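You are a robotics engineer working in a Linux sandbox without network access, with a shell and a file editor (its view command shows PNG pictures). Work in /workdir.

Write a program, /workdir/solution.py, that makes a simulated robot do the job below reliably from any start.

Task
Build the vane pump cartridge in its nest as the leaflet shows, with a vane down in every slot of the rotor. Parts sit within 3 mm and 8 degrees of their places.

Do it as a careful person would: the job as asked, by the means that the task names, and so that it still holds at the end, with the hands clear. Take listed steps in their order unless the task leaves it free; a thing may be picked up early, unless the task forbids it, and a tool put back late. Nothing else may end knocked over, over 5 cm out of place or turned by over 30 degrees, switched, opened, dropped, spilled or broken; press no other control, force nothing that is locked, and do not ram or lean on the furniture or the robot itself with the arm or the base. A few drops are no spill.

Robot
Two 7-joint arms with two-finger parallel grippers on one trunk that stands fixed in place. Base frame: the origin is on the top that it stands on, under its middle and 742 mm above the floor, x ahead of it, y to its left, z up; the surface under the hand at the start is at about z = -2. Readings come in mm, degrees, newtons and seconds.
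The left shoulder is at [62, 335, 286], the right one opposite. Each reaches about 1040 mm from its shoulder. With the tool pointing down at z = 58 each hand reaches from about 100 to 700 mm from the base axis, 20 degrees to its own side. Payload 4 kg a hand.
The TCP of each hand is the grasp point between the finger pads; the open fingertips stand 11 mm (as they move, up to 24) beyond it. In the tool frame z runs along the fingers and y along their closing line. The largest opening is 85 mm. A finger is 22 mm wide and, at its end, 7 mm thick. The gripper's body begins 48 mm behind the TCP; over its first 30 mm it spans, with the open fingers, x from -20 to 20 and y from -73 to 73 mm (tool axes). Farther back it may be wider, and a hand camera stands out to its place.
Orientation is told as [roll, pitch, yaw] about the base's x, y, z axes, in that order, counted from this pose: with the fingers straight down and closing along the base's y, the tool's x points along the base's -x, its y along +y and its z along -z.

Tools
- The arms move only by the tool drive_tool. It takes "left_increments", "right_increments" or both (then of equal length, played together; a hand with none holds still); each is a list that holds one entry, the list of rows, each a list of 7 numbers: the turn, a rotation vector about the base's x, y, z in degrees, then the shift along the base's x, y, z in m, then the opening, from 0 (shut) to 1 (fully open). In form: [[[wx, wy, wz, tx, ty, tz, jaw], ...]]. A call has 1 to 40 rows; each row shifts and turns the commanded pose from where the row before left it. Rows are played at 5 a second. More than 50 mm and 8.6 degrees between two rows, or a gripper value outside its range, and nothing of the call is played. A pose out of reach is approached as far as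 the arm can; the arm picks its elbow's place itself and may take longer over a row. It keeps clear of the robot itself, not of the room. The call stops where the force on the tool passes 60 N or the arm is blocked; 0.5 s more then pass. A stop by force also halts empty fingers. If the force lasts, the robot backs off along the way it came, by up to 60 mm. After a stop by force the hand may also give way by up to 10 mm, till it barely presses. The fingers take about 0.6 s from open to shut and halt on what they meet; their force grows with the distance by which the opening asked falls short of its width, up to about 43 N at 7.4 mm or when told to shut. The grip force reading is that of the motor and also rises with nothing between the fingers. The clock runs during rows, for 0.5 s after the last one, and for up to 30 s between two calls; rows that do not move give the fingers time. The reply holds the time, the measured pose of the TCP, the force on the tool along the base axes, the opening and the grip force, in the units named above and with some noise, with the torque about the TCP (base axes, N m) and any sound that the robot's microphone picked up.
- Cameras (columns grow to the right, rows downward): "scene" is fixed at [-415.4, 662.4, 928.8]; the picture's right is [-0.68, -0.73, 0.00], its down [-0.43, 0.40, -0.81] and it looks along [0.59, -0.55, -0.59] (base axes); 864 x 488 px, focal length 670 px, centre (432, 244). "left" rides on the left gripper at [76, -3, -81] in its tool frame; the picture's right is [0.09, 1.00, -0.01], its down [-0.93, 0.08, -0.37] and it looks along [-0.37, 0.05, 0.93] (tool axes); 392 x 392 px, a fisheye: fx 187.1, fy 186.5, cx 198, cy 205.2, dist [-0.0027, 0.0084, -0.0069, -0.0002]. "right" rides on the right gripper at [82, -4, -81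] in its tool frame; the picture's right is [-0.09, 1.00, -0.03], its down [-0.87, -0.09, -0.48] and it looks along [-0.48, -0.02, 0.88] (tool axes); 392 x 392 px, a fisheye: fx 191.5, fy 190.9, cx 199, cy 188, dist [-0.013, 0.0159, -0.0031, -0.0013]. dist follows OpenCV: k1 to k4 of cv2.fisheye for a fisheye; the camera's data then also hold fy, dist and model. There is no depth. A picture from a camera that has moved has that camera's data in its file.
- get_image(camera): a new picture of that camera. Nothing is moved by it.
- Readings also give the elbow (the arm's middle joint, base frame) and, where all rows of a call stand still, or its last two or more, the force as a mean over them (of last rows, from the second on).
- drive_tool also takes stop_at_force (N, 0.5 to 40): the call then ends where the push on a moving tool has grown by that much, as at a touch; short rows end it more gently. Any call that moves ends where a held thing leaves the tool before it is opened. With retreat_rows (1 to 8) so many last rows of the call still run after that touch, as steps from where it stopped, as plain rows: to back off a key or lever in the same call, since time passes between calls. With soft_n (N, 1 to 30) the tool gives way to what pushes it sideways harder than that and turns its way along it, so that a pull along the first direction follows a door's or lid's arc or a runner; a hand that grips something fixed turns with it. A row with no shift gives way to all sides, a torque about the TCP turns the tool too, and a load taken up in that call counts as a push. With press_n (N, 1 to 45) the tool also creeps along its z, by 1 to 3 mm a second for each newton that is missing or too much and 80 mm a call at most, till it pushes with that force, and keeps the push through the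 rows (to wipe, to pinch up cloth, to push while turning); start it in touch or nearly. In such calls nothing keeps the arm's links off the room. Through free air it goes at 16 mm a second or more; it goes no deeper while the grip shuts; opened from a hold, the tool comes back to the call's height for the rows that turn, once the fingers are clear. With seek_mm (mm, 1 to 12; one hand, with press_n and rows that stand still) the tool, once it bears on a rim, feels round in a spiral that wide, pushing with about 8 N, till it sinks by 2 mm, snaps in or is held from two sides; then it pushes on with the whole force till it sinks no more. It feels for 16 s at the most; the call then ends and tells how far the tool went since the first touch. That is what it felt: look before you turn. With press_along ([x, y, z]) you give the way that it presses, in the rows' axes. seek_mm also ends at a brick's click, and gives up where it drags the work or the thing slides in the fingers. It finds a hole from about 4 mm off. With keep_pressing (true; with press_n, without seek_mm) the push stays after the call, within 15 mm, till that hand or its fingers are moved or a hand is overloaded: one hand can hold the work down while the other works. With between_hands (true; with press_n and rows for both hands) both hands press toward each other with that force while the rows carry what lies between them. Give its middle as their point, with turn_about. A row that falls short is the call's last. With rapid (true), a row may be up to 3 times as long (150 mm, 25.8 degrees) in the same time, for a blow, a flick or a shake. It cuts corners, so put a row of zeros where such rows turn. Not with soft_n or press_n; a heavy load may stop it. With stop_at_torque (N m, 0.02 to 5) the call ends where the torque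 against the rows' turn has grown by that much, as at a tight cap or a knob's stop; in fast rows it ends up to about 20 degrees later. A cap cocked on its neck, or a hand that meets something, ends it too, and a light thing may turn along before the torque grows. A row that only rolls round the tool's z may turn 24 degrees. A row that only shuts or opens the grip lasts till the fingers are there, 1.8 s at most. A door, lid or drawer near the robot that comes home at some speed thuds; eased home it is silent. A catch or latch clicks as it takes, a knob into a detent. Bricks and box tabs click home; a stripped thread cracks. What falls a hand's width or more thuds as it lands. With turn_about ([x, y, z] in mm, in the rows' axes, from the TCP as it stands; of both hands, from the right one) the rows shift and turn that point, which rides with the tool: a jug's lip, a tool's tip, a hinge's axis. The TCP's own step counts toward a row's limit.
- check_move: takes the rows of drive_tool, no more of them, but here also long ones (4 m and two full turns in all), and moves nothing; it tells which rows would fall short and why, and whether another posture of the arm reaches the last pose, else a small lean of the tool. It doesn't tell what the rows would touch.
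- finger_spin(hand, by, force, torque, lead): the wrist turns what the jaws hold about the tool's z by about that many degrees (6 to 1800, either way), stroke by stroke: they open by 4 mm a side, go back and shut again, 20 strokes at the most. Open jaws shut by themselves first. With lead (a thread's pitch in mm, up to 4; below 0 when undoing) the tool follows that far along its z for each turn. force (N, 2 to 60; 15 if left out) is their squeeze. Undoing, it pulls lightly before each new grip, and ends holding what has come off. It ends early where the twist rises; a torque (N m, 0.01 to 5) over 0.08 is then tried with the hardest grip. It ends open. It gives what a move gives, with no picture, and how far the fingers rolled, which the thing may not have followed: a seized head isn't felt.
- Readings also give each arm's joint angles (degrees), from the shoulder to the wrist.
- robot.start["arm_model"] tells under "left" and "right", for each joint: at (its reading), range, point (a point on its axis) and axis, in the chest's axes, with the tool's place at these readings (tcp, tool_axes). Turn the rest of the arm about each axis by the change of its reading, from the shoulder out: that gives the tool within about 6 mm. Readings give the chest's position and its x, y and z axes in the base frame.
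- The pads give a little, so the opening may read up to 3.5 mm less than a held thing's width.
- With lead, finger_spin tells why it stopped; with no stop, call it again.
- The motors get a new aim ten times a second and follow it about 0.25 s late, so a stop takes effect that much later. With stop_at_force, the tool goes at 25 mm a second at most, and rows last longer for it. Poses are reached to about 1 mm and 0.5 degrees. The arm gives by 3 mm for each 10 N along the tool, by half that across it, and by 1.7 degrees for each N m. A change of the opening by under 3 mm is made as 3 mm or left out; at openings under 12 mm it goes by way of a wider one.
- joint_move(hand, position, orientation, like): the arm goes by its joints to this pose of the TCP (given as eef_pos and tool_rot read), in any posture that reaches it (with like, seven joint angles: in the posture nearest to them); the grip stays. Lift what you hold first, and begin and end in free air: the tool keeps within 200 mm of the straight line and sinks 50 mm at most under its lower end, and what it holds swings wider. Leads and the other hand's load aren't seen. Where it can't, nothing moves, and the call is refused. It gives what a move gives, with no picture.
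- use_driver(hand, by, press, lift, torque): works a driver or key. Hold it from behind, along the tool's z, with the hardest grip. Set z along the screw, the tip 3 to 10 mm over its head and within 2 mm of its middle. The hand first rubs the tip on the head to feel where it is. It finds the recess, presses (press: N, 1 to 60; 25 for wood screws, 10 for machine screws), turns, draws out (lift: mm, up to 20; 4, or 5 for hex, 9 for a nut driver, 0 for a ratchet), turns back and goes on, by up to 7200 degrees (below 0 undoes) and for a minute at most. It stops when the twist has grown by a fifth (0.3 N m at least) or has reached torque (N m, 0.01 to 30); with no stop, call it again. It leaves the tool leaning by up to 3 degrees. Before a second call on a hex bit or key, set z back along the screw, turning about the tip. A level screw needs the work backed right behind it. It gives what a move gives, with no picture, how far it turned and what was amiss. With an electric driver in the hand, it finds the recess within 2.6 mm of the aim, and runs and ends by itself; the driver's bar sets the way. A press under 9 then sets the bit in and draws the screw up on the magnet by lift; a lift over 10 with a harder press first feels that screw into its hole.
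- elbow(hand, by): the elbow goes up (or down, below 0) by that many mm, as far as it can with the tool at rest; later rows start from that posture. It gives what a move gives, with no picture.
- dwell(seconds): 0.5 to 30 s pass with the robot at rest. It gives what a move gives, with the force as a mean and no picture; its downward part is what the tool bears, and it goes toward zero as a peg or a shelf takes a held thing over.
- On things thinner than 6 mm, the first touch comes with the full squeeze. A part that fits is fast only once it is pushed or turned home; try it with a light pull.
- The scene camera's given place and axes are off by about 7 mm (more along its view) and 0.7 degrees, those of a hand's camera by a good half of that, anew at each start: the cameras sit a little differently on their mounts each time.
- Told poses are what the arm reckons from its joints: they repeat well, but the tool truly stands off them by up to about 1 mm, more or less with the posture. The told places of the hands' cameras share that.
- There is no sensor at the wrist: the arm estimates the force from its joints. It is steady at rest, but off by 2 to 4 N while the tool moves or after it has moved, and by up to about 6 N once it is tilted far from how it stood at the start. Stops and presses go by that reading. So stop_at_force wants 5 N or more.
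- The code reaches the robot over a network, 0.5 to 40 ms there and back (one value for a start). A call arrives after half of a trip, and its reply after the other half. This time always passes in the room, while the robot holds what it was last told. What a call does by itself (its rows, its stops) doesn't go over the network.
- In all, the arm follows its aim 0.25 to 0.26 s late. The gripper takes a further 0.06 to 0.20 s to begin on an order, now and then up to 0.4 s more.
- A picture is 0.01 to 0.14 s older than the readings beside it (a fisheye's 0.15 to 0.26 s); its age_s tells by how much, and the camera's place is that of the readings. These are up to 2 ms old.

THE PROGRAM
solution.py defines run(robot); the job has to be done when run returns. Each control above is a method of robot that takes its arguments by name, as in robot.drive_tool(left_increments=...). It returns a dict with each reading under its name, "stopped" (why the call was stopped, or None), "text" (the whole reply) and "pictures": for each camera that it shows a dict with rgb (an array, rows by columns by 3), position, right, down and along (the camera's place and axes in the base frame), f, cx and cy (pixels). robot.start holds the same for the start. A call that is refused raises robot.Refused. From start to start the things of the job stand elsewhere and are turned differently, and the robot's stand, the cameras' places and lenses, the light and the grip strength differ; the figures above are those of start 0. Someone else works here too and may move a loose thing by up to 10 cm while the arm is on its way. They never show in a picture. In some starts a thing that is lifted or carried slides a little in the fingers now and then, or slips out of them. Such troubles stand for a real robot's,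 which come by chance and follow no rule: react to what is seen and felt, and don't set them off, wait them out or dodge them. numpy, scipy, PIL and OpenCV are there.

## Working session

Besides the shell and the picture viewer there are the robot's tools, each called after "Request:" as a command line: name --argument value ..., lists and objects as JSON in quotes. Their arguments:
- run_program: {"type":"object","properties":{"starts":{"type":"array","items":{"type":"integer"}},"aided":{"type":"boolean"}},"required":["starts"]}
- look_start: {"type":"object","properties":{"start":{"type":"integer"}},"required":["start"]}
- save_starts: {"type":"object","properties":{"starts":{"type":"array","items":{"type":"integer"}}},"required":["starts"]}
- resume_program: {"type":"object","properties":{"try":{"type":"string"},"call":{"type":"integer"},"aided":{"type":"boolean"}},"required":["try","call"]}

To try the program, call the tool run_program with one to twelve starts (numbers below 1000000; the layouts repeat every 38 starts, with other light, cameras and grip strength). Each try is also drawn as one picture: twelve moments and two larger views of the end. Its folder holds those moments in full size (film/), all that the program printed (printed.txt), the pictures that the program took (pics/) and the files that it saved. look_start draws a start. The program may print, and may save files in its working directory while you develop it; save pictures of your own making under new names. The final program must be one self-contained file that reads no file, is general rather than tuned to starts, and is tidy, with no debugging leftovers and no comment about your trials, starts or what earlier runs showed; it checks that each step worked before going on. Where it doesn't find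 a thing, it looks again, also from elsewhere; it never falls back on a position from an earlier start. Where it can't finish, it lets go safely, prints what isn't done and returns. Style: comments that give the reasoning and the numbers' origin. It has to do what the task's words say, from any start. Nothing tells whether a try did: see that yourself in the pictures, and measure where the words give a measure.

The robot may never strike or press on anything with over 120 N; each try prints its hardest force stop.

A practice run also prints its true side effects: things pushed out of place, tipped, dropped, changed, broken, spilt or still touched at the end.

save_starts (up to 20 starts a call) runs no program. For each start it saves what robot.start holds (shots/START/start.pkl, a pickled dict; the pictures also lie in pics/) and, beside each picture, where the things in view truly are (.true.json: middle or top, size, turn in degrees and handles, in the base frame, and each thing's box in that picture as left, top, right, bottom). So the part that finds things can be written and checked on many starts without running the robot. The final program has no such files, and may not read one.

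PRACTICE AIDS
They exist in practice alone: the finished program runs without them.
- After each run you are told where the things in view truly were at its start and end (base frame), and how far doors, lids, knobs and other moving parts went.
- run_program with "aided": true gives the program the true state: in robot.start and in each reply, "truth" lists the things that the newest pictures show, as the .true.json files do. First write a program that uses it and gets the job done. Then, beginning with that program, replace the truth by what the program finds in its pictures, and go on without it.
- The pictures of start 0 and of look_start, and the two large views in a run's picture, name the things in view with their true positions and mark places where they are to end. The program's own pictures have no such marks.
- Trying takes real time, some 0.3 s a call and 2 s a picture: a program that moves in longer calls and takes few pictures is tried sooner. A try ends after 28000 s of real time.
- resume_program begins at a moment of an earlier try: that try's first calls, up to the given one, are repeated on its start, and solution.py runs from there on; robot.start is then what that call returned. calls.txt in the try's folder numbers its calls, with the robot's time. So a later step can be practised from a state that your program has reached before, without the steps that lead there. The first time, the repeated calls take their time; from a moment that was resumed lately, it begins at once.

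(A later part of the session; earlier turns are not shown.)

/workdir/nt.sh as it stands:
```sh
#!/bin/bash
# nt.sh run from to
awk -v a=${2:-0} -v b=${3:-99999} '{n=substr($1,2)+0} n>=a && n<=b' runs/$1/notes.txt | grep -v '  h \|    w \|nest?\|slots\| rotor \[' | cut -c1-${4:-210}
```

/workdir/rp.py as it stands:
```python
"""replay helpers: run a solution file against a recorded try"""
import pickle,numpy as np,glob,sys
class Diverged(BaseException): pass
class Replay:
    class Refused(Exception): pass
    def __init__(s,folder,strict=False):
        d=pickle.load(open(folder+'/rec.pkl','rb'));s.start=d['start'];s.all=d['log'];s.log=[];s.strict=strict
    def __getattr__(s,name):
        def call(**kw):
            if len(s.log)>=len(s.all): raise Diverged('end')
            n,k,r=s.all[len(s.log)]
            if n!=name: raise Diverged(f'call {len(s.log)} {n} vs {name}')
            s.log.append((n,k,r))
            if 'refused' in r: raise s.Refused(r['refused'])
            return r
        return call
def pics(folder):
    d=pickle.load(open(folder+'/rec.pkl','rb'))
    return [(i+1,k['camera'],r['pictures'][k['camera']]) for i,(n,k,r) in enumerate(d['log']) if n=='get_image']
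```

```bash
cd /workdir && cat src/p5_arm.py src/p6_bench.py
```

```text
# ---------------------------------------------------------------------------
# An arm with its gripper and camera
# ---------------------------------------------------------------------------

DOWN = np.diag([-1.0, 1.0, -1.0])  # the tool's axes at zero roll, pitch and yaw
WIDE = 85.0                        # the largest opening
CAMERA_OUT = 78.0                  # how far the camera stands out along the tool's x
REACH = (255.0, 728.0)             # wrist from shoulder, short of the elbow's stops
EASY_REACH = 695.0                 # so far the arm still arches well over the leaflet
UPPER_ARM, FOREARM = 421.0, 314.0  # from the arm's model
WRIST_BACK = 310.0                 # from the TCP back to the wrist
WRIST_TURN = 145.0                 # the last joint's range, less a margin for the posture
PARK_HEIGHT = 360.0                # well above the leaflet


class Setback(Exception):
    """A step went wrong; it may be tried again after a fresh look."""


class OutOfReach(Setback):
    """A move fell short of its end."""


def hand_pose(place, yaw):
    return pose(place, turn([0, 0, yaw]) @ DOWN)


def hand_yaw(tool):
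    return yaw_of(tool[:3, :3] @ DOWN)


def lean_of(tool):
    return tilt_of(tool[:3, :3] @ DOWN)


def steps_between(start, end, pace, at_least=1):
    """Poses on the straight way to `end`, at most `pace` mm and 8.4 degrees apart."""
    shift = end[:3, 3] - start[:3, 3]
    swing = turn_vector(end[:3, :3] @ start[:3, :3].T)
    count = int(np.ceil(max(length(shift) / pace, length(swing) / 8.4, at_least, 1)))
    return [pose(start[:3, 3] + shift * k / count, turn(swing * k / count) @ start[:3, :3])
            for k in range(1, count + 1)]


def clearance(tool, opening, points, load=0.0):
    """The least distance from the hand to the points. A load hangs so far below the fingertips.

    The boxes (pads, their backing, links, body, camera) reach up without end, so
    what is clear at a pose is clear on the way down to it.
    """
    half, tip = opening / 2, fingertip(opening)
    boxes = np.array([(-11, 11, half, half + 7, tip + load), (-11, 11, half, half + 14, tip - 6.5),
                      (-20, 20, half, half + 33, tip - 34), (-45, 45, 0, 75, -48), (0, 110, 0, 50, -60)])
    x, y, z = apply(inverse(tool), points).T[..., None]
    gaps = np.stack([np.maximum(boxes[:, 0] - x, x - boxes[:, 1]),
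                     np.maximum(boxes[:, 2] - abs(y), abs(y) - boxes[:, 3]), z - boxes[:, 4]], -1)
    return (length(np.maximum(gaps, 0)) + np.minimum(gaps.max(-1), 0)).min()


class Arm:
    """`aim` is the commanded pose of the tool, `tool` the measured one."""

    def __init__(self, robot, side):
        self.robot, self.side = robot, side
        self.shoulder = np.array([62.0, 335.0 if side == "left" else -335.0, 286.0])
        self.read(robot.start)
        self.aim, self.jaw = self.tool, WIDE
        self.told_mount = inverse(self.tool) @ camera_pose(robot.start["pictures"][side])
        self.mount = self.told_mount
        self.nest = None  # the nest's pose as this arm reckons it
        self.barred = []  # places of the wrist that turned out to be out of reach

    def read(self, reply):
        angles = Rotation.from_euler("xyz", reply[self.side + "_tool_rot"], degrees=True)
        self.tool = pose(reply[self.side + "_eef_pos"], angles.as_matrix() @ DOWN)
        self.opening = reply[self.side + "_opening"]
        self.elbow = np.array(reply[self.side + "_elbow"])
        self.joints = reply[self.side + "_joint angles"]
        self.force = np.array(reply[self.side + "_wrist_force"])  #DEV

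    def bearing(self, place):
        x, y = place[:2] - self.shoulder[:2]
        return np.degrees(np.arctan2(y, x))

    def wrist_turn(self, tool):
        """The last joint's angle, roughly: zero with the camera away from the shoulder."""
        return wrap(hand_yaw(tool) - 180 - self.bearing(tool[:3, 3]))

    def wrist(self, tool):
        """From the shoulder to the wrist."""
        return apply(tool, (0, 0, -WRIST_BACK)) - self.shoulder

    def room_inward(self, tool):
        """By how much the wrist keeps off the robot's trunk, and off the other, parked arm."""
        x, y, z = self.shoulder + self.wrist(tool)
        across = -y * np.sign(self.shoulder[1])
        return np.array([x - 160 - 0.25 * across, np.clip(805 - z, 215, 310) - across])

    def wrist_bend(self, tool):
        """How far the tool points under the line of the forearm, with the elbow up."""
        wrist = self.wrist(tool)
        cosine = (wrist @ wrist + FOREARM ** 2 - UPPER_ARM ** 2) / (2 * FOREARM * length(wrist))
        under = turn((np.degrees(np.arccos(np.clip(cosine, -1, 1))) + 90) * unit(np.cross(UP, wrist))) @ unit(wrist)
        return np.degrees(np.arcsin(np.clip(under @ tool[:3, 2], -1, 1)))

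    def slack(self, tool):
        """By how much (mm or degrees) a pose lies inside the arm's reach."""
        wrist = self.wrist(tool)
        farthest = REACH[1] if wrist[2] > 0 else EASY_REACH
        slacks = [length(wrist) - REACH[0], farthest - length(wrist), *self.room_inward(tool),
                  WRIST_TURN - abs(self.wrist_turn(tool)), *(length(wrist - bar) - 40 for bar in self.barred)]
        if lean_of(tool) > 30:  # the wrist is not to swing through straight
            slacks.append(3 * self.wrist_bend(tool))
        return min(slacks)

    @property
    def flipped(self):
        """Whether the shoulder or the wrist has swung through straight; joint stops are near then."""
        return min(self.joints[1], self.joints[5]) < -15

    def within_reach(self, tool, farthest=REACH[1]):
        """The pose, shifted level into the arm's reach if need be."""
        ahead, outward = np.maximum(-self.room_inward(tool), 0)
        tool = shifted(tool, (ahead, outward * np.sign(self.shoulder[1]), 0))
        wrist = self.wrist(tool)
        limits = np.sqrt(np.maximum(np.square((REACH[0], farthest)) - wrist[2] ** 2, 180 ** 2))
        out = wrist * (1, 1, 0)
        return shifted(tool, unit(out) * np.clip(length(out), *limits) - out)

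    @property
    def held_up(self):
        """How far the tool stays above its aim. The arm gives 1 mm for about 3 N."""
        return self.tool[2, 3] - self.aim[2, 3]

    def play(self, path, hold=0, **options):
        """Go through the poses, one a row. Returns why the robot stopped early, if it did."""
        # The robot rounds each row to 0.1 mm; on that grid the errors don't add up.
        path = [pose(tool[:3, 3].round(1), tool[:3, :3]) for tool in [self.aim, *path]]
        path += [path[-1]] * hold
        for first in range(0, len(path) - 1, 40):
            leg = path[first:first + 41]
            rows = [[*turn_vector(b[:3, :3] @ a[:3, :3].T), *(b[:3, 3] - a[:3, 3]) / 1000, self.jaw / WIDE]
                    for a, b in zip(leg, leg[1:])]
            reply = self.robot.drive_tool(**{self.side + "_increments": [np.array(rows).tolist()]},
                                          **options)
            self.read(reply)
            # A stop, or a row that falls short, leaves the robot's own aim where the tool is.
            short = "out of reach" in reply["text"] or length((self.tool - leg[-1])[:3, 3]) > 15
            if reply["stopped"] or short:
                self.aim = self.tool
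                if reply["stopped"]:
                    return reply["stopped"]
                self.barred.append(self.wrist(leg[-1]))
                raise OutOfReach(f"the {self.side} arm does not get there")
            self.aim = leg[-1]
        return None

    def move(self, *targets, pace=40.0, hold=0):
        """Go straight through free air to each target in turn."""
        path = [self.aim]
        for target in targets:
            path += steps_between(path[-1], target, pace)
        stopped = self.play(path[1:], hold)
        if stopped:
            raise Setback(f"the {self.side} arm was stopped: {stopped}")

    def settle(self):
        """At rest in free air the tool is at its aim, unless stops have upset the count of the steps."""
        target, off = self.aim, inverse(self.aim) @ self.tool
        if length(off[:3, 3]) > 2.2 or length(turn_vector(off[:3, :3])) > 1.5:
            note('settle', show(off))
            self.aim = self.tool
            self.move(target, hold=2)

    def way(self, target, height):
        """Poses that lead to the target by way of at least this height.

        The way bends to stay in reach, and the wrist turns through its middle.
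        """
        start, end = (shifted(tool, max(0, height - tool[2, 3]) * UP) for tool in (self.aim, target))
        swing = (self.wrist_turn(end) - self.wrist_turn(start)
                 + wrap(self.bearing(end[:3, 3]) - self.bearing(start[:3, 3])))
        unswung = pose(end[:3, 3], turn(-swing * UP) @ end[:3, :3])
        across = steps_between(start, unswung, 36, at_least=abs(swing) / 7.5)
        across = [pose(tool[:3, 3], turn(swing * (k + 1) / len(across) * UP) @ tool[:3, :3])
                  for k, tool in enumerate(across)]
        poses = steps_between(self.aim, start, 36) + across + steps_between(end, target, 36)
        return [self.within_reach(tool) for tool in poses]

    def ease(self):
        """Stop pressing down, but stay in touch."""
        if self.held_up > 1:
            self.move(shifted(self.aim, (self.held_up - 0.5) * UP))

    def set_jaw(self, opening):
        self.jaw = opening
        self.play([], hold=1)

    def holds(self, width):
        """The pads give, so a thing reads up to 3.5 mm thinner than it is."""
        return self.jaw == 0 and max(width - 4, 0.4) < self.opening < width + 4

    def raise_elbow(self):
        """Left to itself the elbow sinks to one side, toward the leaflet's top."""
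        line_of_arm = unit(self.wrist(self.tool))
        aside = (self.elbow - self.shoulder) @ unit(np.cross(UP, line_of_arm))
        if self.elbow[2] < 500 and abs(aside) > 45:
            self.read(self.robot.elbow(hand=self.side, by=150))
            note('elbow', self.elbow, aside, (inverse(self.aim) @ self.tool)[:3, 3])

    def park(self):
        """Go up and in front of the own shoulder, elbow up and the wrist mid-range."""
        bearing = 15 * np.sign(self.shoulder[1])
        home = hand_pose(self.shoulder * (1, 1, 0) + 430 * heading(bearing) + PARK_HEIGHT * UP,
                         180 + bearing)
        above = shifted(self.aim, (PARK_HEIGHT - self.aim[2, 3]) * UP)
        with contextlib.suppress(OutOfReach):  # the move by the joints does the rest
            self.move(*self.way(above if self.nest is None else home, PARK_HEIGHT))
        self.read(self.robot.joint_move(hand=self.side, position=home[:3, 3].tolist(),
                                        orientation=[0, 0, hand_yaw(home)],
                                        like=[-15, 17, 0, 77, 0, 86, 0]))
        self.aim = home

    def look(self):
        return View(self.robot.get_image(camera=self.side)["pictures"][self.side], self)


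# ---------------------------------------------------------------------------
# The bench: what stands where, and how the arms get round it and look at it
# ---------------------------------------------------------------------------

def outline(half, z, pitch=4.0):
    """Points along the rim of a rectangle, and a few inside it."""
    xs, ys = (np.linspace(-h, h, int(2 * h / pitch) + 2) for h in half)
    return np.concatenate([grid(xs, ys[[0, len(ys) // 2, -1]], z).reshape(-1, 3),
                           grid(xs[[0, -1]], ys, z).reshape(-1, 3)])


def circle(radius, z):
    return radius * heading(np.arange(0, 360, 7.5)) + z * UP


def block_points(size):
    return np.array(list(itertools.product((-0.5, 0, 0.5), repeat=3))) * size


def pin_points():
    """Points on the tops of the shaft, the dowels and the rotor and ring, for a kit of scale 1."""
    dowels = [circle(DOWEL_RADIUS, DOWEL_TOP)[::6] + (x, 0, 0) for x in (-DOWEL_AT, DOWEL_AT)]
    faces = [circle(radius, ROTOR_TOP) for radius in (9, 16, 23, RADIUS)]
    return np.concatenate([circle(SHAFT_RADIUS, SHAFT_TOP)[::3]] + dowels + faces)


class Bench:
    """Only one arm is over the board at a time; the other one is parked."""

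    def __init__(self, robot):
        self.robot = robot
        self.arms = [Arm(robot, side) for side in ("left", "right")]
        self.arm = None
        self.load = None              # what that arm holds
        self.nest, self.scale = None, 1.0
        self.lying = {}               # the poses of the loose round parts, as last seen
        self.vanes = []               # likewise of the loose vanes, the next one to take first
        self.mirages = []             # places where a vane seemed to be but could not be had
        self.lost = None              # the place where a vane went missing
        self.empty = list(range(8))   # the rotor's empty slots
        self.surveys = 0
        self.setbacks = 0

    def on_board(self, x, y, z=0.0):
        return apply(self.nest, np.multiply((x, y, z), self.scale))

    def obstacles(self, but=None):
        """Points on all that stands on or by the board, but for the round part at this pose."""
        fixed = [outline(NEST_HALF, NEST_TOP), pin_points(), circle(RADIUS, 20), circle(RADIUS, 30)]
        fixed += [circle(4.6, 15)[::6] + (x, y, 0) for x, y in BOLTS]
        fixed += [outline(RACK_HALF, RACK_TOP) + (x, y, 0) for x, y in RACKS]
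        if not self.surveys:  # vanes may stand anywhere in or beside the racks
            fixed += [outline(np.add(RACK_HALF, 16), VANE[2]) + (x, y, 0) for x, y in RACKS]
        # The leaflet stands at least 60 mm beyond the parts, and leans away by 35 degrees.
        foot = max([140] + [apply(inverse(self.nest), place[:3, 3])[1] + 60 for place in self.lying.values()])
        leaflet = [grid(np.arange(-450, 350, 20), [foot + 0.7 * z], z - 12)[0] for z in range(0, 281, 20)]
        points = [apply(self.nest, np.concatenate([np.concatenate(fixed) * self.scale] + leaflet))]
        points += [apply(place, circle(part.radius, PART_HEIGHT) * self.scale)
                   for part, place in self.lying.items() if place is not but]
        points += [apply(vane.place, block_points(vane.size * self.scale)) for vane in self.vanes]
        return np.concatenate(points)

    def use(self, arm):
        if self.arm not in (arm, None):
            self.arm.park()
        self.arm = arm
        if arm.nest is not None:
            self.nest, self.scale = arm.nest, arm.scale

    def go(self, target, hold=2):
        """Travel to the target.

        A steeply leaning hand would sweep a wide circle, so it travels upright. It
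        leans by stages, between which the elbow is kept up.
        """
        def stages(tool):
            high = shifted(tool, max(self.nest[2, 3] + 100 - tool[2, 3], 0) * UP)
            return steps_between(high, hand_pose(high[:3, 3], hand_yaw(tool)), 40)[::-2]

        if max(lean_of(self.arm.aim), lean_of(target)) > 30:
            for tool in stages(self.arm.aim)[::-1] + stages(target):
                self.pass_over(tool, 0)
        self.pass_over(target, hold)

    def pass_over(self, target, hold):
        """Go to the target, high enough for the hand and its load to pass over everything."""
        arm, points = self.arm, self.obstacles()
        arm.raise_elbow()
        below = max(fingertip(min(arm.opening, arm.jaw)), self.load.below(target) if self.load else 0)
        # Coming from its parking place, the hand stays high until it is over the board.
        height = max(self.nest[2, 3] + 36 + below, min(arm.aim[2, 3], 220), target[2, 3])
        for tool in arm.way(target, height):
            needed = points[length(points[:, :2] - tool[:2, 3]) < 85, 2].max(initial=0) + 12 + below
            if tool[2, 3] < needed:
                height = max(height, needed)
        arm.move(*arm.way(target, height), hold=hold)
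        if hold:
            arm.settle()

    def over_board(self, tool):
        """Whether the wrist stays over or by the board; what stands farther off is not known."""
        return over(BOARD, apply(inverse(self.nest) @ tool, -WRIST_BACK * UP) / self.scale, 100)

    def vantage(self, arm, tool):
        """The nearest pose that is in easy reach and keeps the open hand off everything."""
        points = self.obstacles()
        for rise in range(0, 300, 5):
            raised = arm.within_reach(shifted(tool, rise * UP), EASY_REACH)
            if clearance(raised, WIDE, points) > 10:
                break
        return raised

    def look_from(self, tool):
        """A view from about this pose; after each setback from a slightly different one."""
        if self.setbacks:
            tool = shifted(tool, 8 * heading(137.5 * self.setbacks))
        self.arm.jaw = WIDE
        with contextlib.suppress(OutOfReach):  # a view from where it gets to will do
            self.go(self.vantage(self.arm, tool))
        return self.arm.look()

    def overhead(self, point, height, change_arm):
        """Choose the arm and the pose that put a camera over the point, the TCP so high over the board."""
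        options = []
        for arm in self.arms if change_arm else [self.arm]:
            for yaw in hand_yaw(arm.aim) + np.arange(0, 360, 30):
                place = (*point[:2], self.nest[2, 3] + height) + CAMERA_OUT * heading(yaw)
                tool = self.vantage(arm, hand_pose(place, yaw))
                turned = arm.wrist_turn(tool)
                cost = (length(tool[:3, 3] - place) + 0.08 * abs(turned - arm.wrist_turn(arm.aim))
                        + 0.04 * abs(turned) + 45 * (arm is not self.arm))
                if abs(turned) < WRIST_TURN - 20:
                    options.append((cost, arm, tool))
        _, arm, tool = min(options, key=first_of)
        self.use(arm)
        return tool

    def look_down(self, point, height, change_arm=True):
        return self.look_from(self.overhead(point, height, change_arm))

    def look_aslant(self, tool, steps):
        """A view from the first of these steps (x, y in the tool's axes) that there is room for."""
        tools = [nudged(tool, (x, y, 0, 0, 0, 0)) for x, y in steps]
        misses = [length((self.vantage(self.arm, moved) - moved)[:3, 3]) // 15 for moved in tools]
        return self.look_from(tools[np.argmin(misses)])

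    def look_twice(self, point, height, change_arm=True):
        """A view from above and one from the side, which together tell heights."""
        above = self.look_down(point, height, change_arm)
        return [above, self.look_aslant(self.arm.aim, ((65, 0), (0, 65), (0, -65), (-65, 0)))]

    def look_round(self, point, height):
        """Views from three sides and from above."""
        tool = self.overhead(point, height, True)
        return [self.look_from(nudged(tool, (x, y, 0, 0, 0, 0))) for x, y in ((0, 55), (50, 0), (0, -55), (0, 0))]


def track_nest(bench, view):
    """Make sure that the nest is in its place. The board is loose; if it has shifted, follow it."""
    place, share = locate_bolts(view, bench.nest, bench.scale)
    note('nest?', show(inverse(bench.nest) @ place), share)
    if share < 0.55:
        raise Setback("the nest is not to be seen")
    shift = place @ inverse(bench.nest)
    if length((place - bench.nest)[:3, 3]) > 3 or abs(yaw_of(shift)) > 2.5:  # more than the arm errs
        bench.nest = place
        for arm in bench.arms:
            arm.nest = shift @ arm.nest
        bench.lying = {part: shift @ lies for part, lies in bench.lying.items()}
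        bench.vanes = [vane._replace(place=shift @ vane.place) for vane in bench.vanes]


def find_nest(bench):
    """Park the arms and find the nest roughly, in the first pictures or else from farther out."""
    def views():
        cameras = {"scene": None, **{arm.side: arm for arm in bench.arms}}
        yield [View(picture, cameras[name]) for name, picture in bench.robot.start["pictures"].items()]
        yield [View(bench.robot.get_image(camera="scene")["pictures"]["scene"])]
        for (out, bearing), arm in itertools.product(((330, -45), (560, -25), (560, 20)), bench.arms):
            bearing *= np.sign(arm.shoulder[1])
            place = arm.shoulder * (1, 1, 0) + out * heading(bearing) + PARK_HEIGHT * UP
            bench.use(arm)
            arm.move(*arm.way(hand_pose(place, 180 + bearing), PARK_HEIGHT), hold=2)
            yield [arm.look()]

    for arm in bench.arms:
        arm.park()
    found = []
    for batch in views():
        found += map(spot_nest, batch)
        score, bench.nest, bench.scale = max(found, key=first_of)
        note('nest', score, show(bench.nest))
        if score > 0.85:  # other things in the room score up to about 0.8
            break
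    return score > 0.6


def measure_nest(bench, arm):
    """Let the arm measure the bare nest, and with it its own camera."""
    bench.use(arm)
    yaw, views = 180 + arm.bearing(bench.nest[:3, 3]) + wrap(25 * bench.setbacks, 90), []
    for back, aside, arm.jaw in ((0, 0, WIDE), (60, 0, WIDE), (0, 60, WIDE), (-60, 0, WIDE / 2), (0, -60, 0)):
        place = apply(flat_pose(bench.nest[:3, 3], yaw), (CAMERA_OUT + back, aside, 102))
        arm.move(*arm.way(hand_pose(place, yaw), max(arm.aim[2, 3], place[2])), hold=3)
        views.append(arm.look())
    arm.jaw = WIDE
    seat_camera(arm, views)
    score, nest, scale = spot_nest(views[0])
    nest, scale, share = calibrate(arm, views, nest, scale) if score > 0.5 else (None, None, 0)
    note('calibrated', arm.side, score, share, nest[:3, 3], yaw_of(nest), scale * 100)
    if share < 0.7:
        raise Setback(f"the {arm.side} camera does not make out the nest")
    bench.nest, bench.scale = arm.nest, arm.scale = nest, scale
    return True
```

```bash
cd /workdir && cat src/p7_grip.py src/p9_loose.py src/pa_vanes.py
```

```text
# ---------------------------------------------------------------------------
# Picking up, lowering and letting go
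# ---------------------------------------------------------------------------

# held: the thing's pose in the tool's frame; seat: where it goes, in the nest's frame.
Grip = namedtuple("Grip", "arm held opening seat")

HOVER = 45.0                   # the straight way down to a grip or a seat
LEANS = (0, 10, -10, 20, -20)  # about the closing line; each 10 degrees bring the wrist 54 mm nearer
# A fallen thing is gripped with the hand leaning so far, camera on top. After a quarter turn
# about the closing line, the camera is then still clear of the board.
STEEP = 55.0


class Load(namedtuple("Load", "part held width points")):
    """A thing in the hand. part: None for a vane; points: on its outline, in its own frame."""

    def below(self, tool):
        """How far it hangs under the TCP."""
        return tool[2, 3] - apply(tool @ self.held, self.points)[:, 2].min()


def fingertips_at(point, yaw, lean, opening):
    """The tool's pose that puts the middle of the fingertips at the point."""
    return nudged(hand_pose(point, yaw), (0, 0, 0, 0, lean, 0)) @ pose(-fingertip(opening) * UP)


def choose_grip(bench, place, options, openings, points, least_room=-np.inf):
    """The best of the options (cost, held, seats), with one of openings(held) and the arm for it.

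    Room for the fingers counts most, then room to the ends of the arm's reach.
    """
    def slack(arm, tool):
        return min(arm.slack(tool), arm.slack(shifted(tool, 30 * UP)))

    points = points[length(points - place[:3, 3]) < 300]
    grips = []
    for cost, held, seats in options:
        tool = place @ inverse(held)
        room, opening = max((min(clearance(tool, opening, points), 6) - 0.02 * opening, opening)
                            for opening in openings(held))
        for arm, seat in itertools.product(bench.arms, seats):
            slacks = np.array([slack(arm, tool), slack(arm, bench.nest @ seat @ inverse(held))])
            swing = abs(arm.wrist_turn(tool) - arm.wrist_turn(arm.aim)) if arm is bench.arm else 500
            if slacks.min() > 0 and room > least_room:
                total = (cost - 4 * room - 20 * min(room - 1, 0) + 0.012 * swing
                         + (np.maximum(70 - slacks, 0) ** 2).sum() / 400)
                grips.append((total, room, Grip(arm, held, opening, seat)))
    if not grips:
        raise Setback("no arm reaches it")
    _, room, grip = min(grips, key=first_of)
    note('grip', grip.arm.side, 'room', room, 'open', grip.opening, 'lean', tilt_of(inverse(grip.held) @ pose(axes=DOWN)), grip.held[:3, 3])
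    return grip


def pick(bench, place, grip, width, feel=False):
    """Close the fingers on the thing; returns its pose in the tool's frame.

    With feel, the fingertips first go down onto what it lies on.
    """
    arm, tool = bench.arm, shifted(place @ inverse(grip.held), 3 * feel * UP)
    back = nudged(tool, (0, 0, -22, 0, 0, 0))
    arm.jaw = grip.opening
    bench.go(back, hold=4)
    if arm.play(steps_between(arm.aim, tool, 5), stop_at_force=12) or arm.held_up > 2.5:
        arm.move(back, pace=10)
        raise Setback("the fingers met something on their way down")
    if feel:
        lower(arm, place, grip.held, 3, -5)
        arm.ease()
    arm.set_jaw(0)
    note('picked', arm.opening, width, (inverse(place @ inverse(grip.held)) @ arm.tool)[:3, 3], arm.force)
    if not arm.holds(width):
        arm.set_jaw(grip.opening)
        arm.move(back, pace=10)
        raise Setback("the fingers did not close on it")
    # The fingers centre it along their closing line; otherwise it stays where it stood.
    return shifted(grip.held, (apply(inverse(arm.tool), place[:3, 3]) - grip.held[:3, 3]) * (1, 0, 1))


def lift(bench):
    """Draw the load straight up. If it sticks, ease it round; it must not drag the board along."""
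    arm, held = bench.arm, bench.load.held
    start = arm.aim
    for x, y, yaw in ((0, 0, 0), (0, 0, 3), (0, 0, -3), (0, 1, 0), (0, -1, 0), (1, 0, 0), (-1, 0, 0)):
        arm.move(shifted(start @ held @ flat_pose((x, y, 0), yaw), 14 * UP) @ inverse(held), pace=7)
        if arm.held_up > -4:
            return
    arm.move(start, pace=7)
    let_go(bench)
    raise Setback("it sticks where it stands")


def lower(arm, seat, held, height, lowest, strokes=()):
    """Lower the held thing from `height` to `lowest` over its seat, feeling round when held up.

    The arm serves as a spring: an aim 2 mm under the tool presses with about 6 N.
    A stroke is a list of (x, y, yaw) in the seat's axes. Returns the height reached.
    """
    def at(x=0.0, y=0.0, yaw=0.0):
        return seat @ flat_pose((x, y, height), yaw) @ inverse(held)

    arm.move(at(), pace=5)
    while height + arm.held_up > lowest + 1:
        if arm.held_up < 1.6:
            height = max(height - 2, min(height - 1, lowest))
            arm.move(at())
            note('  h', height, (inverse(at()) @ arm.tool)[:3, 3], arm.force)
            continue
        height += arm.held_up - 2
        for stroke in strokes:
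            arm.move(*(at(*step) for step in stroke))
            note('    w', np.array(stroke[-1]), (inverse(at()) @ arm.tool)[:3, 3], arm.force)
            if arm.held_up < 0.9:
                seat = flat_pose((*(arm.tool @ held)[:2, 3], seat[2, 3]), yaw_of(seat) + stroke[-1][2])
                break
        else:
            break
    return height + arm.held_up


def let_go(bench):
    """Open the fingers a little and draw them up; returns where the load was left."""
    arm, load = bench.arm, bench.load
    place = arm.tool @ load.held
    arm.ease()  # else the arm springs down as the fingers open
    arm.set_jaw(load.width + 9.5)
    bench.load = None
    arm.move(nudged(arm.aim, (0, 0, -24, 0, 0, 0)), pace=10)
    return place


def free_spots(bench, lean, next_grips):
    """Poses of the hand, leaning so far, that rest the load on a free spot of the board, the best first.

    If there are next_grips (arm, pose of the load in its hand), one of them is to be possible there.
    """
    def slack(arm, tool):
        upright = hand_pose(tool[:3, 3], hand_yaw(tool))
        return min(arm.slack(tool), arm.slack(upright)) if bench.over_board(tool) else 0

    aim, load = bench.arm.aim, bench.load
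    points = np.vstack([bench.obstacles(), *bench.mirages])
    spots = grid(np.arange(-240, 241, 30), np.arange(-130, 61, 27)).reshape(-1, 3)
    options = []
    for spot in apply(bench.nest, spots * bench.scale):
        room = length((points - spot)[:, :2]).min()
        for swing in range(-180, 180, 30) if room > 35 else ():
            tool = fingertips_at(spot, hand_yaw(aim) + swing, lean, 0)
            tool[:3, 3] = spot + (tool - tool @ load.held)[:3, 3] * (1, 1, 0) + load.below(tool) * UP
            if (now := slack(bench.arm, tool)) > 5:
                merit = min(room, 60) - 0.05 * abs(swing) - 0.04 * length(spot - [bench.nest[:3, 3], aim[:3, 3]]).sum()
                for arm, held in next_grips or [(bench.arm, load.held)]:
                    again = tool @ load.held @ inverse(held)
                    if (then := slack(arm, again)) > 10:
                        options.append((merit + min(now, then, 50), tool, again))
    tried = []
    for _, tool, again in sorted(options, key=first_of, reverse=True):
        if (all(length((tool - other)[:3, 3]) > 60 for other in tried)
                and min(clearance(each, load.width + 10, points) for each in (tool, again)) > 8):
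            tried.append(tool)
            yield tool


def rest(bench, lean, next_grips=()):
    """Rest the load on the board, by feel; returns whether a spot was found."""
    arm = bench.arm
    for tool in itertools.islice(free_spots(bench, lean, next_grips), 3):
        bench.go(shifted(tool, 30 * UP), hold=0)
        if not arm.play(steps_between(arm.aim, shifted(tool, 9 * UP), 4), stop_at_force=10):
            lower(arm, pose(), inverse(tool), 7, -6)
            return True
        if not arm.holds(bench.load.width):
            raise Setback("it slipped from the fingers")
    return False


def set_down(bench, lean, next_grips=()):
    """Put the load on the board, if possible where one of the next grips suits; returns its pose."""
    if not rest(bench, lean, next_grips):
        rest(bench, lean)
    return let_go(bench)


def free_hand(bench):
    """Put down what is left in the hand after a setback, and note where it is, or was lost."""
    arm, load = bench.arm, bench.load
    if load is None:
        return
    arm.set_jaw(0)
    if arm.holds(load.width):
        place = set_down(bench, pitch_of(arm.aim))
    else:
        place, bench.load = arm.tool @ load.held, None
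    if load.part:
        bench.lying[load.part] = place
    else:
        bench.lost = place[:3, 3]


# ---------------------------------------------------------------------------
# Loose vanes: finding them, and standing up those that have fallen
# ---------------------------------------------------------------------------

def around(point, radius):
    return lambda points: length((points - point)[..., :2]) < radius


def failures_at(bench, place):
    return sum(length(place[:3, 3] - mirage) < 6 for mirage in bench.mirages)


def on_cartridge(bench, vane):
    return vane.place[2, 3] > bench.on_board(0, 0, ROTOR_TOP - 5)[2]


def vane_at(bench, views, guess):
    """The vane that close views show where one is thought to be, or None."""
    found = find_vanes(FINDERS, views, bench.nest, bench.scale, around(guess.place[:3, 3], 12), 2)
    note('vane', [(round(float(v.merit), 2), int(v.size[2]), show(v.place).round(1).tolist()) for v in found[:2]])
    return found[0] if found and found[0].merit > 1 else None


def inspect_vane(bench, guess):
    point = guess.place[:3, 3]
    return vane_at(bench, bench.look_round(point, point[2] - bench.nest[2, 3] + 35), guess)


def note_vanes(bench, views, finders, region):
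    """Add the vanes that the views show to the known ones, as far as some are missing."""
    def allowed(points):
        taken = ([around(place[:3, 3], (part.radius + 3) * bench.scale) for part, place in bench.lying.items()]
                 + [around(vane.place[:3, 3], 8) for vane in bench.vanes + sure])
        return region(points) & ~np.any([inside(points) for inside in taken], 0)

    for view in views:
        note_parts(bench, view, COVER)
    missing, sure = max(len(bench.empty) - len(bench.vanes), 0), []
    found = [vane._replace(merit=vane.merit * 0.8 ** failures_at(bench, vane.place))
             for vane in find_vanes(finders, views, bench.nest, bench.scale, allowed, missing + 8)]
    note('vanes', [(round(float(v.merit), 2), int(v.size[2]), apply(inverse(bench.nest), v.place[:3, 3]).astype(int).tolist()) for v in found[:missing + 4]])
    for guess in sorted(found, key=first_of, reverse=True)[:missing + 4]:
        # Chance matches, mostly at the racks' ends, reach 1.8 from afar and 1.3 from close by.
        if guess.merit < 0.6 or sum(vane.merit > 1.35 for vane in sure) >= missing:
            break
        vane = guess if guess.merit > 1.9 else inspect_vane(bench, guess)
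        if vane and allowed(vane.place[:3, 3]):
            sure.append(vane)
        else:
            bench.mirages.append(guess.place[:3, 3])
    bench.vanes += sorted(sure, key=first_of, reverse=True)[:missing]
    # One on the cartridge is in the way. Other fallen ones are easier to get at when the racks are empty.
    bench.vanes.sort(key=lambda vane: (not on_cartridge(bench, vane), vane.size is not VANE))


def survey_vanes(bench):
    """Look for the vanes that are still needed: first by the racks, then ever farther round them."""
    margin = 72 * min(bench.surveys, 5)
    rows = grid(np.arange(105 - margin, 251 + min(margin, 72), 72),
                np.arange(-105 - min(margin, 65), 26 + min(margin, 65), 65))
    views = [bench.look_down(bench.on_board(*spot), 55) for k, row in enumerate(rows) for spot in row[::(-1) ** k]]
    finders = FINDERS if bench.surveys else (standing_vanes,)
    bench.surveys += 1
    note_vanes(bench, views, finders, around(bench.nest[:3, 3], np.inf))


def seek_lost_vane(bench):
    """A vane that has slipped from the fingers, or was moved, is mostly within a hand's width."""
    point, bench.lost = bench.lost, None
    note_vanes(bench, bench.look_round(point, 70), FINDERS, around(point, 125))


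def corner_grips(size, along, lean):
    """A lying block's poses in a leaning hand, either way round.

    The pads' lowest corners touch the ground beside it, so far along from its middle.
    They hold a flat vane, where the whole tips of upright fingers ride up over it.
    """
    corner = np.array([along, 0, -size[2] / 2])
    tool = nudged(fingertips_at(corner, 0, lean, size[1]), (11 * np.sign(lean), 0, 0, 0, 0, 0))
    return [inverse(flat_pose(0, yaw) @ tool) for yaw in (0, 180)]


def steep_grips(size):
    return corner_grips(size, size[0] / 2 - 4, STEEP)


def fallen_grip(bench, vane):
    """A steep grip if there is room for it; else one from above, by the sides or at worst by the ends."""
    def openings(held):
        return abs(held[1, :3]) @ size + np.array([5, 9])

    size, here = vane.size * bench.scale, [inverse(bench.nest) @ vane.place]
    rim = apply(bench.nest, (outline(BOARD[1], 0) + (*BOARD[0], 0)) * bench.scale)
    points = np.vstack([bench.obstacles(), rim])
    points = points[apply(inverse(vane.place), points)[:, 2] > 2 - size[2] / 2]  # not what it lies on
    if tilt_of(vane.place) < 4 and not failures_at(bench, vane.place) % 2:
        options = [(0, held, here) for held in steep_grips(size) if bench.over_board(vane.place @ inverse(held))]
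        with contextlib.suppress(Setback):
            return choose_grip(bench, vane.place, options, openings, points, least_room=2)
    options = []
    for lean, share in itertools.product((12, -12, 25, -25), np.linspace(-1, 1, 5)):
        cost = 3 * abs(share) + 0.1 * abs(lean)
        for extra, yaw, turned in ((0, 0, size), (30, 90, size[[1, 0, 2]])):
            along = 2 * np.sign(lean) + share * max(turned[0] / 2 - 4, 0)
            options += [(cost + extra, held @ flat_pose(0, yaw), here) for held in corner_grips(turned, along, lean)]
    return choose_grip(bench, vane.place, options, openings, points)


def raise_vane(bench):
    """Stand the next vane up, or else lay it where there is room to do so."""
    vane = update_vane(bench, inspect_vane(bench, bench.vanes[0]))
    if vane.size is VANE:
        return
    grip, size = fallen_grip(bench, vane), vane.size * bench.scale
    width, lean = abs(grip.held[1, :3]) @ size, pitch_of(inverse(grip.held))
    bench.use(grip.arm)
    take_up(bench, Load(None, pick(bench, vane.place, grip, width, feel=True), width, block_points(size)))
    if lean > STEEP - 1:
        place = set_down(bench, STEEP - 90)
        yaw = hand_yaw(bench.arm.aim) + 90 * (vane.size is FLAT)
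        bench.vanes.insert(0, Vane(1.0, VANE, flat_pose(place[:3, 3], yaw)))
    else:
        place = set_down(bench, lean, list(itertools.product(bench.arms, steep_grips(size))))
        bench.vanes.insert(0, vane._replace(place=place))


def update_vane(bench, vane):
    if vane is None:
        raise Setback("no vane is there")
    bench.vanes[0] = vane
    return vane


def take_up(bench, load):
    bench.load = load
    bench.vanes.pop(0)
    lift(bench)


# ---------------------------------------------------------------------------
# Putting the vanes in
# ---------------------------------------------------------------------------

VANE_DEPTHS = (7.0, 5.0)  # how far the fingers reach down a vane; at 5 their backs clear its neighbours
VANE_ASIDE = 3.5          # a vane sits off the pads' middle, so that they clear the shaft
DARK, LIGHT = -0.5, 0.08  # limits of slot_contrast; typical are -1.3 when empty and 0.3 with a vane


def slot_pose(slot, scale):
    """A seated vane's pose in the nest's frame, midway between the slot's root and the ring."""
    angle = SLOT_ANGLES[slot]
    middle = (SLOT_ROOT + bore_radius(angle)) / 2 * heading(angle) + (PLATE_TOP + VANE[2] / 2) * UP
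    return flat_pose(middle * scale, angle)


def stood_up(bench, place):
    """A standing vane's pose once the fingers have set it straight; in a rack it may lean."""
    middle, yaw = place[:3, 3].copy(), yaw_of(place)
    if abs(pitch_of(place)) > WEDGED:
        return nudged(flat_pose(middle, yaw), (0, 0, 0, 0, -pitch_of(place), 0))
    on_board = bench.on_board(0, 0, VANE[2] / 2)[2]
    if abs(middle[2] - on_board) < 4.5:
        if tilt_of(place) > 5:
            middle -= place[:3, 2] * (middle[2] - bench.on_board(0, 0, RACK_TOP - 2)[2])
        if min(length((bench.on_board(*slot) - middle)[:2]) for slot in RACK_SLOTS) < 6:
            yaw -= wrap(yaw - yaw_of(bench.nest) - 90, 180)  # gripped askew, it would jam in the slot
        middle[2] = on_board
    return flat_pose(middle, yaw)


def fingers_clear(seat, held, depth, scale):
    """Whether the fingers can open clear of the pins, with the vane so deep in its slot."""
    tool = shifted(seat, (PART_HEIGHT * scale - depth) * UP) @ inverse(held)
    return min(clearance(tool, opening, pin_points() * scale) for opening in (VANE[1], 12)) > 1.4


def vane_grip(bench, place, slots):
    scale, options = bench.scale, []
    for yaw, side, depth, lean in itertools.product((0, 180), (1, -1), VANE_DEPTHS, LEANS):
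        tool = fingertips_at((VANE[2] / 2 * scale - depth) * UP, yaw, lean, VANE[1])
        held = inverse(shifted(tool, side * VANE_ASIDE * np.sign(tool[0, 0]) * tool[:3, 0]))
        seats = [slot_pose(slot, scale) @ flat_pose(0, 90 - 90 * side) for slot in slots]
        options.append((0.4 * abs(lean) + 3 * (VANE_DEPTHS[0] - depth), held,
                        [seat for seat in seats if fingers_clear(seat, held, 4, scale)]))
    return choose_grip(bench, place, options, lambda _: (9, 13, 18, 24, 30), bench.obstacles())


def measure_vane(bench, grip):
    """Look at the next vane from either side and then from between the fingers."""
    bench.use(grip.arm)
    hover = shifted(stood_up(bench, bench.vanes[0].place) @ inverse(grip.held), 10 * UP)
    level_frame = flat_pose(0, hand_yaw(hover))
    views = [bench.look_from(shifted(hover, apply(level_frame, step)))
             for step in ((55, 55, 0), (55, -55, 0), (0, 0, 0))]
    update_vane(bench, vane_at(bench, views, bench.vanes[0]))


def take_vane(bench, slots):
    """Grip the next vane in a way that suits one of the slots; returns its seat in the nest's frame."""
    measured = False
    for _ in range(7):
        if bench.vanes[0].size is not VANE:
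            raise_vane(bench)
            measured = False
            continue
        place = stood_up(bench, bench.vanes[0].place)
        grip = vane_grip(bench, place, slots)
        # Errors of the arm cancel out where it has measured the vane in the posture that grips it.
        swing = hand_yaw(place @ inverse(grip.held)) - hand_yaw(bench.arm.aim)
        if measured and grip.arm is bench.arm and abs(wrap(swing)) < 25:
            break
        measure_vane(bench, grip)
        measured = True
    else:
        raise Setback("the vane's pose remains in doubt")
    size = VANE * bench.scale
    held = pick(bench, place, grip, size[1])
    if tilt_of(inverse(place) @ bench.vanes[0].place) > 9:  # set straight and let go, it sinks to the rack's floor
        bench.arm.set_jaw(12)
        bench.arm.set_jaw(0)
    take_up(bench, Load(None, held, size[1], block_points(size)))
    return grip.seat


def put_in_vane(bench, _):
    if not bench.vanes:
        survey_vanes(bench)
    if not bench.vanes:
        raise Setback("no loose vane is to be seen")
    known = len(bench.vanes)
    try:
        # The leaflet fills the four slots on its own side first.
        seat = take_vane(bench, [slot for slot in bench.empty if slot // 4 == bench.empty[0] // 4])
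    except Setback:
        if len(bench.vanes) == known:  # it was not even taken up, so it is looked for afresh
            bench.lost = bench.vanes.pop(0).place[:3, 3]
            bench.mirages.append(bench.lost)
        raise
    arm, load, scale = bench.arm, bench.load, bench.scale
    above = shifted(bench.nest @ seat, (SHAFT_TOP + 12 - PLATE_TOP) * scale * UP) @ inverse(load.held)
    camera_to_shaft = (bench.nest - above @ arm.mount)[:3, 3] * (1, 1, 0)
    bench.go(arm.within_reach(shifted(above, 0.85 * camera_to_shaft)))
    view = arm.look()
    track_nest(bench, view)
    rotor = measure_rotor(view, bench.nest, scale)
    slot = int(np.argmax(heading(SLOT_ANGLES) @ seat[:3, 3]))
    if slot_contrast(view, rotor, SLOT_ANGLES[slot], scale) > DARK / 2:
        raise Setback("the slot is not free")
    note('rotor', show(inverse(bench.nest) @ rotor), 'slot', yaw_of(seat))
    mouth = PART_HEIGHT * scale
    bench.go(shifted(rotor @ seat, (mouth + 12) * UP) @ inverse(load.held), hold=0)
    # The fingers stop short of the dowels; from there the vane slides home by its own weight.
    depth = 4 + 0.5 * sum(fingers_clear(seat, load.held, deeper, scale) for deeper in np.arange(4.5, 9, 0.5))
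    strokes = [[(x, y, 0)] for x, sway in ((0, 1.2), (0, 2), (1, 2), (-1, 2), (2, 2), (-2, 2))
               for y in (sway, 0, -sway, 0)]
    if lower(arm, rotor @ seat, load.held, mouth + 4, mouth - depth, strokes) > mouth - 0.6 * depth:
        raise Setback("the vane does not go into its slot")
    let_go(bench)
    bench.empty.remove(slot)


def vanes_are_in(bench, count):
    """Whether the camera shows that many vanes down in their slots."""
    if any(on_cartridge(bench, vane) for vane in bench.vanes):
        return False
    above, contrasts = bench.overhead(bench.nest[:3, 3], 90, False), []
    for steps in (((0, 45), (45, 0)), ((0, -45), (-45, 0)), ((0, 0),)):  # the shaft may hide a slot
        view = bench.look_aslant(above, steps)
        track_nest(bench, view)
        rotor = measure_rotor(view, bench.nest, bench.scale)
        contrasts.append([slot_contrast(view, rotor, angle, bench.scale) for angle in SLOT_ANGLES])
        note('slots', np.array(contrasts[-1]))
        dark, light = np.min(contrasts, 0) < DARK, np.max(contrasts, 0) > LIGHT
        if (dark | light).all():
            break
    bench.empty = [slot for slot in range(len(dark)) if dark[slot] or (slot in bench.empty and not light[slot])]
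    return len(dark) - len(bench.empty) >= count
```

```bash
cd /workdir && ./nt.sh 031_start308 0 345 | tail -50; cat rs.py mk.sh fin.py
```

```text
[16] picked 58.4 58.94 [-0.21  0.06 -0.19] [-1.5  0.4  0.9]
[31] elbow [268.9 -85.2 557. ] -170.55 [-0.26  0.42  0.34]
[37] elbow [ 341.1 -123.9  522. ] -124.76 [-0.16 -0.14  0.39]
[40] elbow [ 367.  -132.   495.1] -80.47 [-0.12 -0.35  0.01]
[43] SETBACK there is no room to turn the top port plate over
[45] elbow [ 365.  -126.9  491.9] -66.46 [-0.37  0.64 -0.  ]
[72] seated? top port plate [ 1.86 -0.23 -3.   -1.   -2.42 -0.64] 0.32
[76] spot [[(0.18, [266, 202])]]
[76] measured top port plate [266.09 201.01  22.58  -1.87   1.02 104.48] 0.82
[76] grip right room 4.54 open 72.94 lean 0.0 [ 6.2   0.   16.65]
[79] picked 58.8 58.94 [0.12 0.77 0.21] [-1.   1.   0.7]
[101] elbow [ 361.8 -125.9  495.9] -73.02 [ 0.13  0.64 -0.  ]
[104] SETBACK there is no room to turn the top port plate over
[106] elbow [ 350.9 -110.9  495.9] -57.86 [-0.12  0.35  0.18]
[133] seated? top port plate [ 1.13 -1.48 -5.02 -4.29 -1.8  -1.66] 0.36
[137] spot [[(0.16, [269, 198])]]
[137] measured top port plate [267.74 199.62  23.16  -0.96   0.87 134.92] 0.84
[137] grip right room 4.54 open 72.94 lean 0.0 [ 6.2   0.   16.65]
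[140] picked 58.4 58.94 [-0.01  0.21  0.1 ] [-3.   0.1  1.6]
[164] SETBACK there is no room to turn the top port plate over
[166] elbow [339.9 -97.3 496.2] -52.99 [-0.33  0.14  0.06]
[193] seated? top port plate [ 1.33 -1.19 -3.28 -6.46 -0.22 -0.32] 0.37
[197] spot [[(0.19, [267, 201])]]
[197] measured top port plate [265.93 200.59  22.32   0.46   2.62 169.06] 0.81
[197] grip right room 4.54 open 72.94 lean 0.0 [ 6.2  -0.   16.65]
[200] picked 58.4 58.94 [0.03 0.1  0.35] [-2.5 -2.   0.3]
[224] SETBACK there is no room to turn the top port plate over
[253] seated? top port plate [-0.06 -0.17 -1.29 -0.13  0.04  0.03] 0.28
[257] spot [[(0.15, [236, 171])]]
[257] measured top port plate [238.81 170.39  22.29  -1.96  -0.7   18.29] 0.84
[257] grip right room 4.54 open 72.94 lean 10.0 [ 6.2   0.   16.65]
[260] picked 58.8 58.94 [ 0.07 -0.05  0.4 ] [-2.2  0.2  2.3]
[283] elbow [ 358. -129.  504.] -70.43 [ 0.11  0.22 -0.02]
[286] SETBACK there is no room to turn the top port plate over
[288] elbow [ 367.  -136.9  498.9] -47.94 [-0.68  0.7   0.25]
[308] elbow [ 375.9 -150.3  499. ] -50.55 [-0.2  -0.07  0.23]
[317] seated? top port plate [ 1.13 -1.27 -4.9  -2.88 -2.22 -2.32] 0.31
[321] spot [[(0.18, [241, 170])]]
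[321] measured top port plate [240.1  169.27  22.71  -1.08   0.51  48.27] 0.87
[321] grip right room 4.54 open 72.94 lean 0.0 [ 6.2  -0.   16.65]
[324] picked 58.8 58.94 [-0.08  0.    0.05] [-2.3 -0.4  1.6]
[325] SETBACK the right arm was stopped: stopped in row 3 (right hand): the held thing left the tool; the commanded pose is now the measured one
[330] seated? top port plate [ 1.21  0.64 -2.44  2.01 -0.52 -0.47] 0.33
[334] spot [[(0.19, [241, 171])]]
[334] measured top port plate [240.37 169.86  22.51  -1.38   0.56  48.1 ] 0.81
[334] grip right room 4.54 open 72.94 lean 0.0 [ 6.2  -0.   16.65]
[337] picked 58.8 58.94 [-0.74 -0.03 -0.96] [ 0.  -0.8  1.8]
[339] SETBACK the right arm was stopped: stopped in row 3 (right hand): the held thing left the tool; the commanded pose is now the measured one
[344] seated? top port plate [ 0.03 -0.04 -2.32 -0.76  0.48  0.24] 0.35
cpu 18 mem 170
"""python rs.py 017_start130 218 [extra.py ...] : build a solution.py that goes on from that call of that try"""
import sys,glob,pickle,base64,numpy as np
from rp import *
f='runs/'+sys.argv[1];N=int(sys.argv[2])
import os
cache=f'{f}/state{N}.pkl'
if not os.path.exists(cache):
    g={};exec(compile(open(f+'/solution.py').read(),'sol','exec'),g)
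    R=g['_REC']=Replay(f);off=g.get('_OFFSET',0);R.all=R.all[:N-off]
    B=[];init=g['Bench'].__init__
    def ini(s,r): B.append(s);init(s,r)
    g['Bench'].__init__=ini
    cur=[0]
    for i,st in enumerate(list(g['STEPS'])):
        def put(b,w,i=i,p=st[1]): cur[0]=i;return p(b,w)
        g['STEPS'][i]=(st[0],put)+st[2:]
    try: g['_run'](R)
    except Diverged as e: print(repr(e))
    b=B[0]
    S=dict(step=cur[0]+11-len(g['STEPS']),arm=b.arm.side,nest=b.nest,scale=b.scale,lying={p.name:v for p,v in b.lying.items()},vanes=[(v.merit,v.size[2],v.place) for v in b.vanes],
       empty=b.empty,surveys=b.surveys,lost=b.lost,load=b.load and (b.load.part and b.load.part.name,)+tuple(b.load[1:]),
       arms={a.side:dict(told_mount=a.told_mount,mount=a.mount,nest=a.nest,scale=a.scale,aim=a.aim,jaw=a.jaw) for a in b.arms})
    pickle.dump(S,open(cache,'wb'))
S=pickle.load(open(cache,'rb'))
print('step',S['step'],'arm',S['arm'],'lost',S['lost'],'load',bool(S['load']),[(int(v[1]),v[2][:3,3].round().tolist()) for v in S['vanes']])
code=''.join(open(p).read() for p in sorted(glob.glob('src/p*.py')))+f'''
import pickle as _p, base64 as _b
_OFFSET={N}
_S=_p.loads(_b.b64decode({base64.b64encode(pickle.dumps(S))!r}))
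STEPS=STEPS[_S['step']:]
_ai=Arm.__init__
def _ai2(a,robot,side):
    robot.start['pictures']=dict(robot.start.get('pictures') or {{}})
    robot.start['pictures'].setdefault(side,dict(right=[1.,0,0],down=[0,1.,0],along=[0,0,1.],position=[0,0,0]));_ai(a,robot,side)
Arm.__init__=_ai2
def get_ready(bench):
    P={{p.name:p for p in PARTS}}
    bench.arms=[a for a in bench.arms if a.side in _S['arms']]
    for a in bench.arms:
        a.__dict__.update(_S['arms'][a.side])
        if a.side==_S['arm']: bench.arm=a
    for k in 'nest scale empty surveys lost'.split(): setattr(bench,k,_S[k])
    bench.lying={{P[n]:v for n,v in _S['lying'].items()}}
    bench.vanes=[Vane(m,next(s for s in (VANE,FLAT,ON_EDGE) if s[2]==z),p) for m,z,p in _S['vanes']]
    if _S['load']: bench.load=Load(P.get(_S['load'][0]),*_S['load'][1:])
    return True
'''+''.join(open(p).read() for p in sys.argv[3:])+open('rec.py').read()
open('solution.py','w').write(code)
import runpy;runpy.run_path('solution.py')
#!/bin/bash
cd /workdir && cat src/p*.py rec.py > solution.py && python -m pyflakes solution.py 2>/dev/null | head; python -c "import runpy;runpy.run_path('solution.py')"
import glob,re,ast,sys
s=open('src/doc.txt').read()+''.join(open(f).read() for f in sorted(glob.glob('src/p*.py')))
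L=[l for l in s.split('\n') if not l.strip().startswith('note(') and '#DEV' not in l]
s='\n'.join(L)
ast.parse(s)
out=sys.argv[1] if len(sys.argv)>1 else 'solution.py'
open(out,'w').write(s)
# unused / undefined names
t=ast.parse(s)
import builtins
defs={n.name for n in ast.walk(t) if isinstance(n,(ast.FunctionDef,ast.ClassDef))}
stores={n.id for n in ast.walk(t) if isinstance(n,ast.Name) and isinstance(n.ctx,ast.Store)}
args={n.arg for n in ast.walk(t) if isinstance(n,ast.arg)}
imps={(a.asname or a.name) for n in ast.walk(t) if isinstance(n,(ast.Import,ast.ImportFrom)) for a in n.names}
loads={n.id for n in ast.walk(t) if isinstance(n,ast.Name) and isinstance(n.ctx,ast.Load)}
attrs={n.attr for n in ast.walk(t) if isinstance(n,ast.Attribute) and isinstance(n.ctx,ast.Load)}
sattrs={n.attr for n in ast.walk(t) if isinstance(n,ast.Attribute) and isinstance(n.ctx,ast.Store)}
exc={n.name for n in ast.walk(t) if isinstance(n,ast.ExceptHandler)}
print('undefined',loads-defs-stores-args-imps-exc-set(dir(builtins)))
print('unused',(defs|stores|args|imps|sattrs)-loads-attrs-{'_','__init__','run'})
print(len(L),'lines; longest',max(map(len,L)))
```

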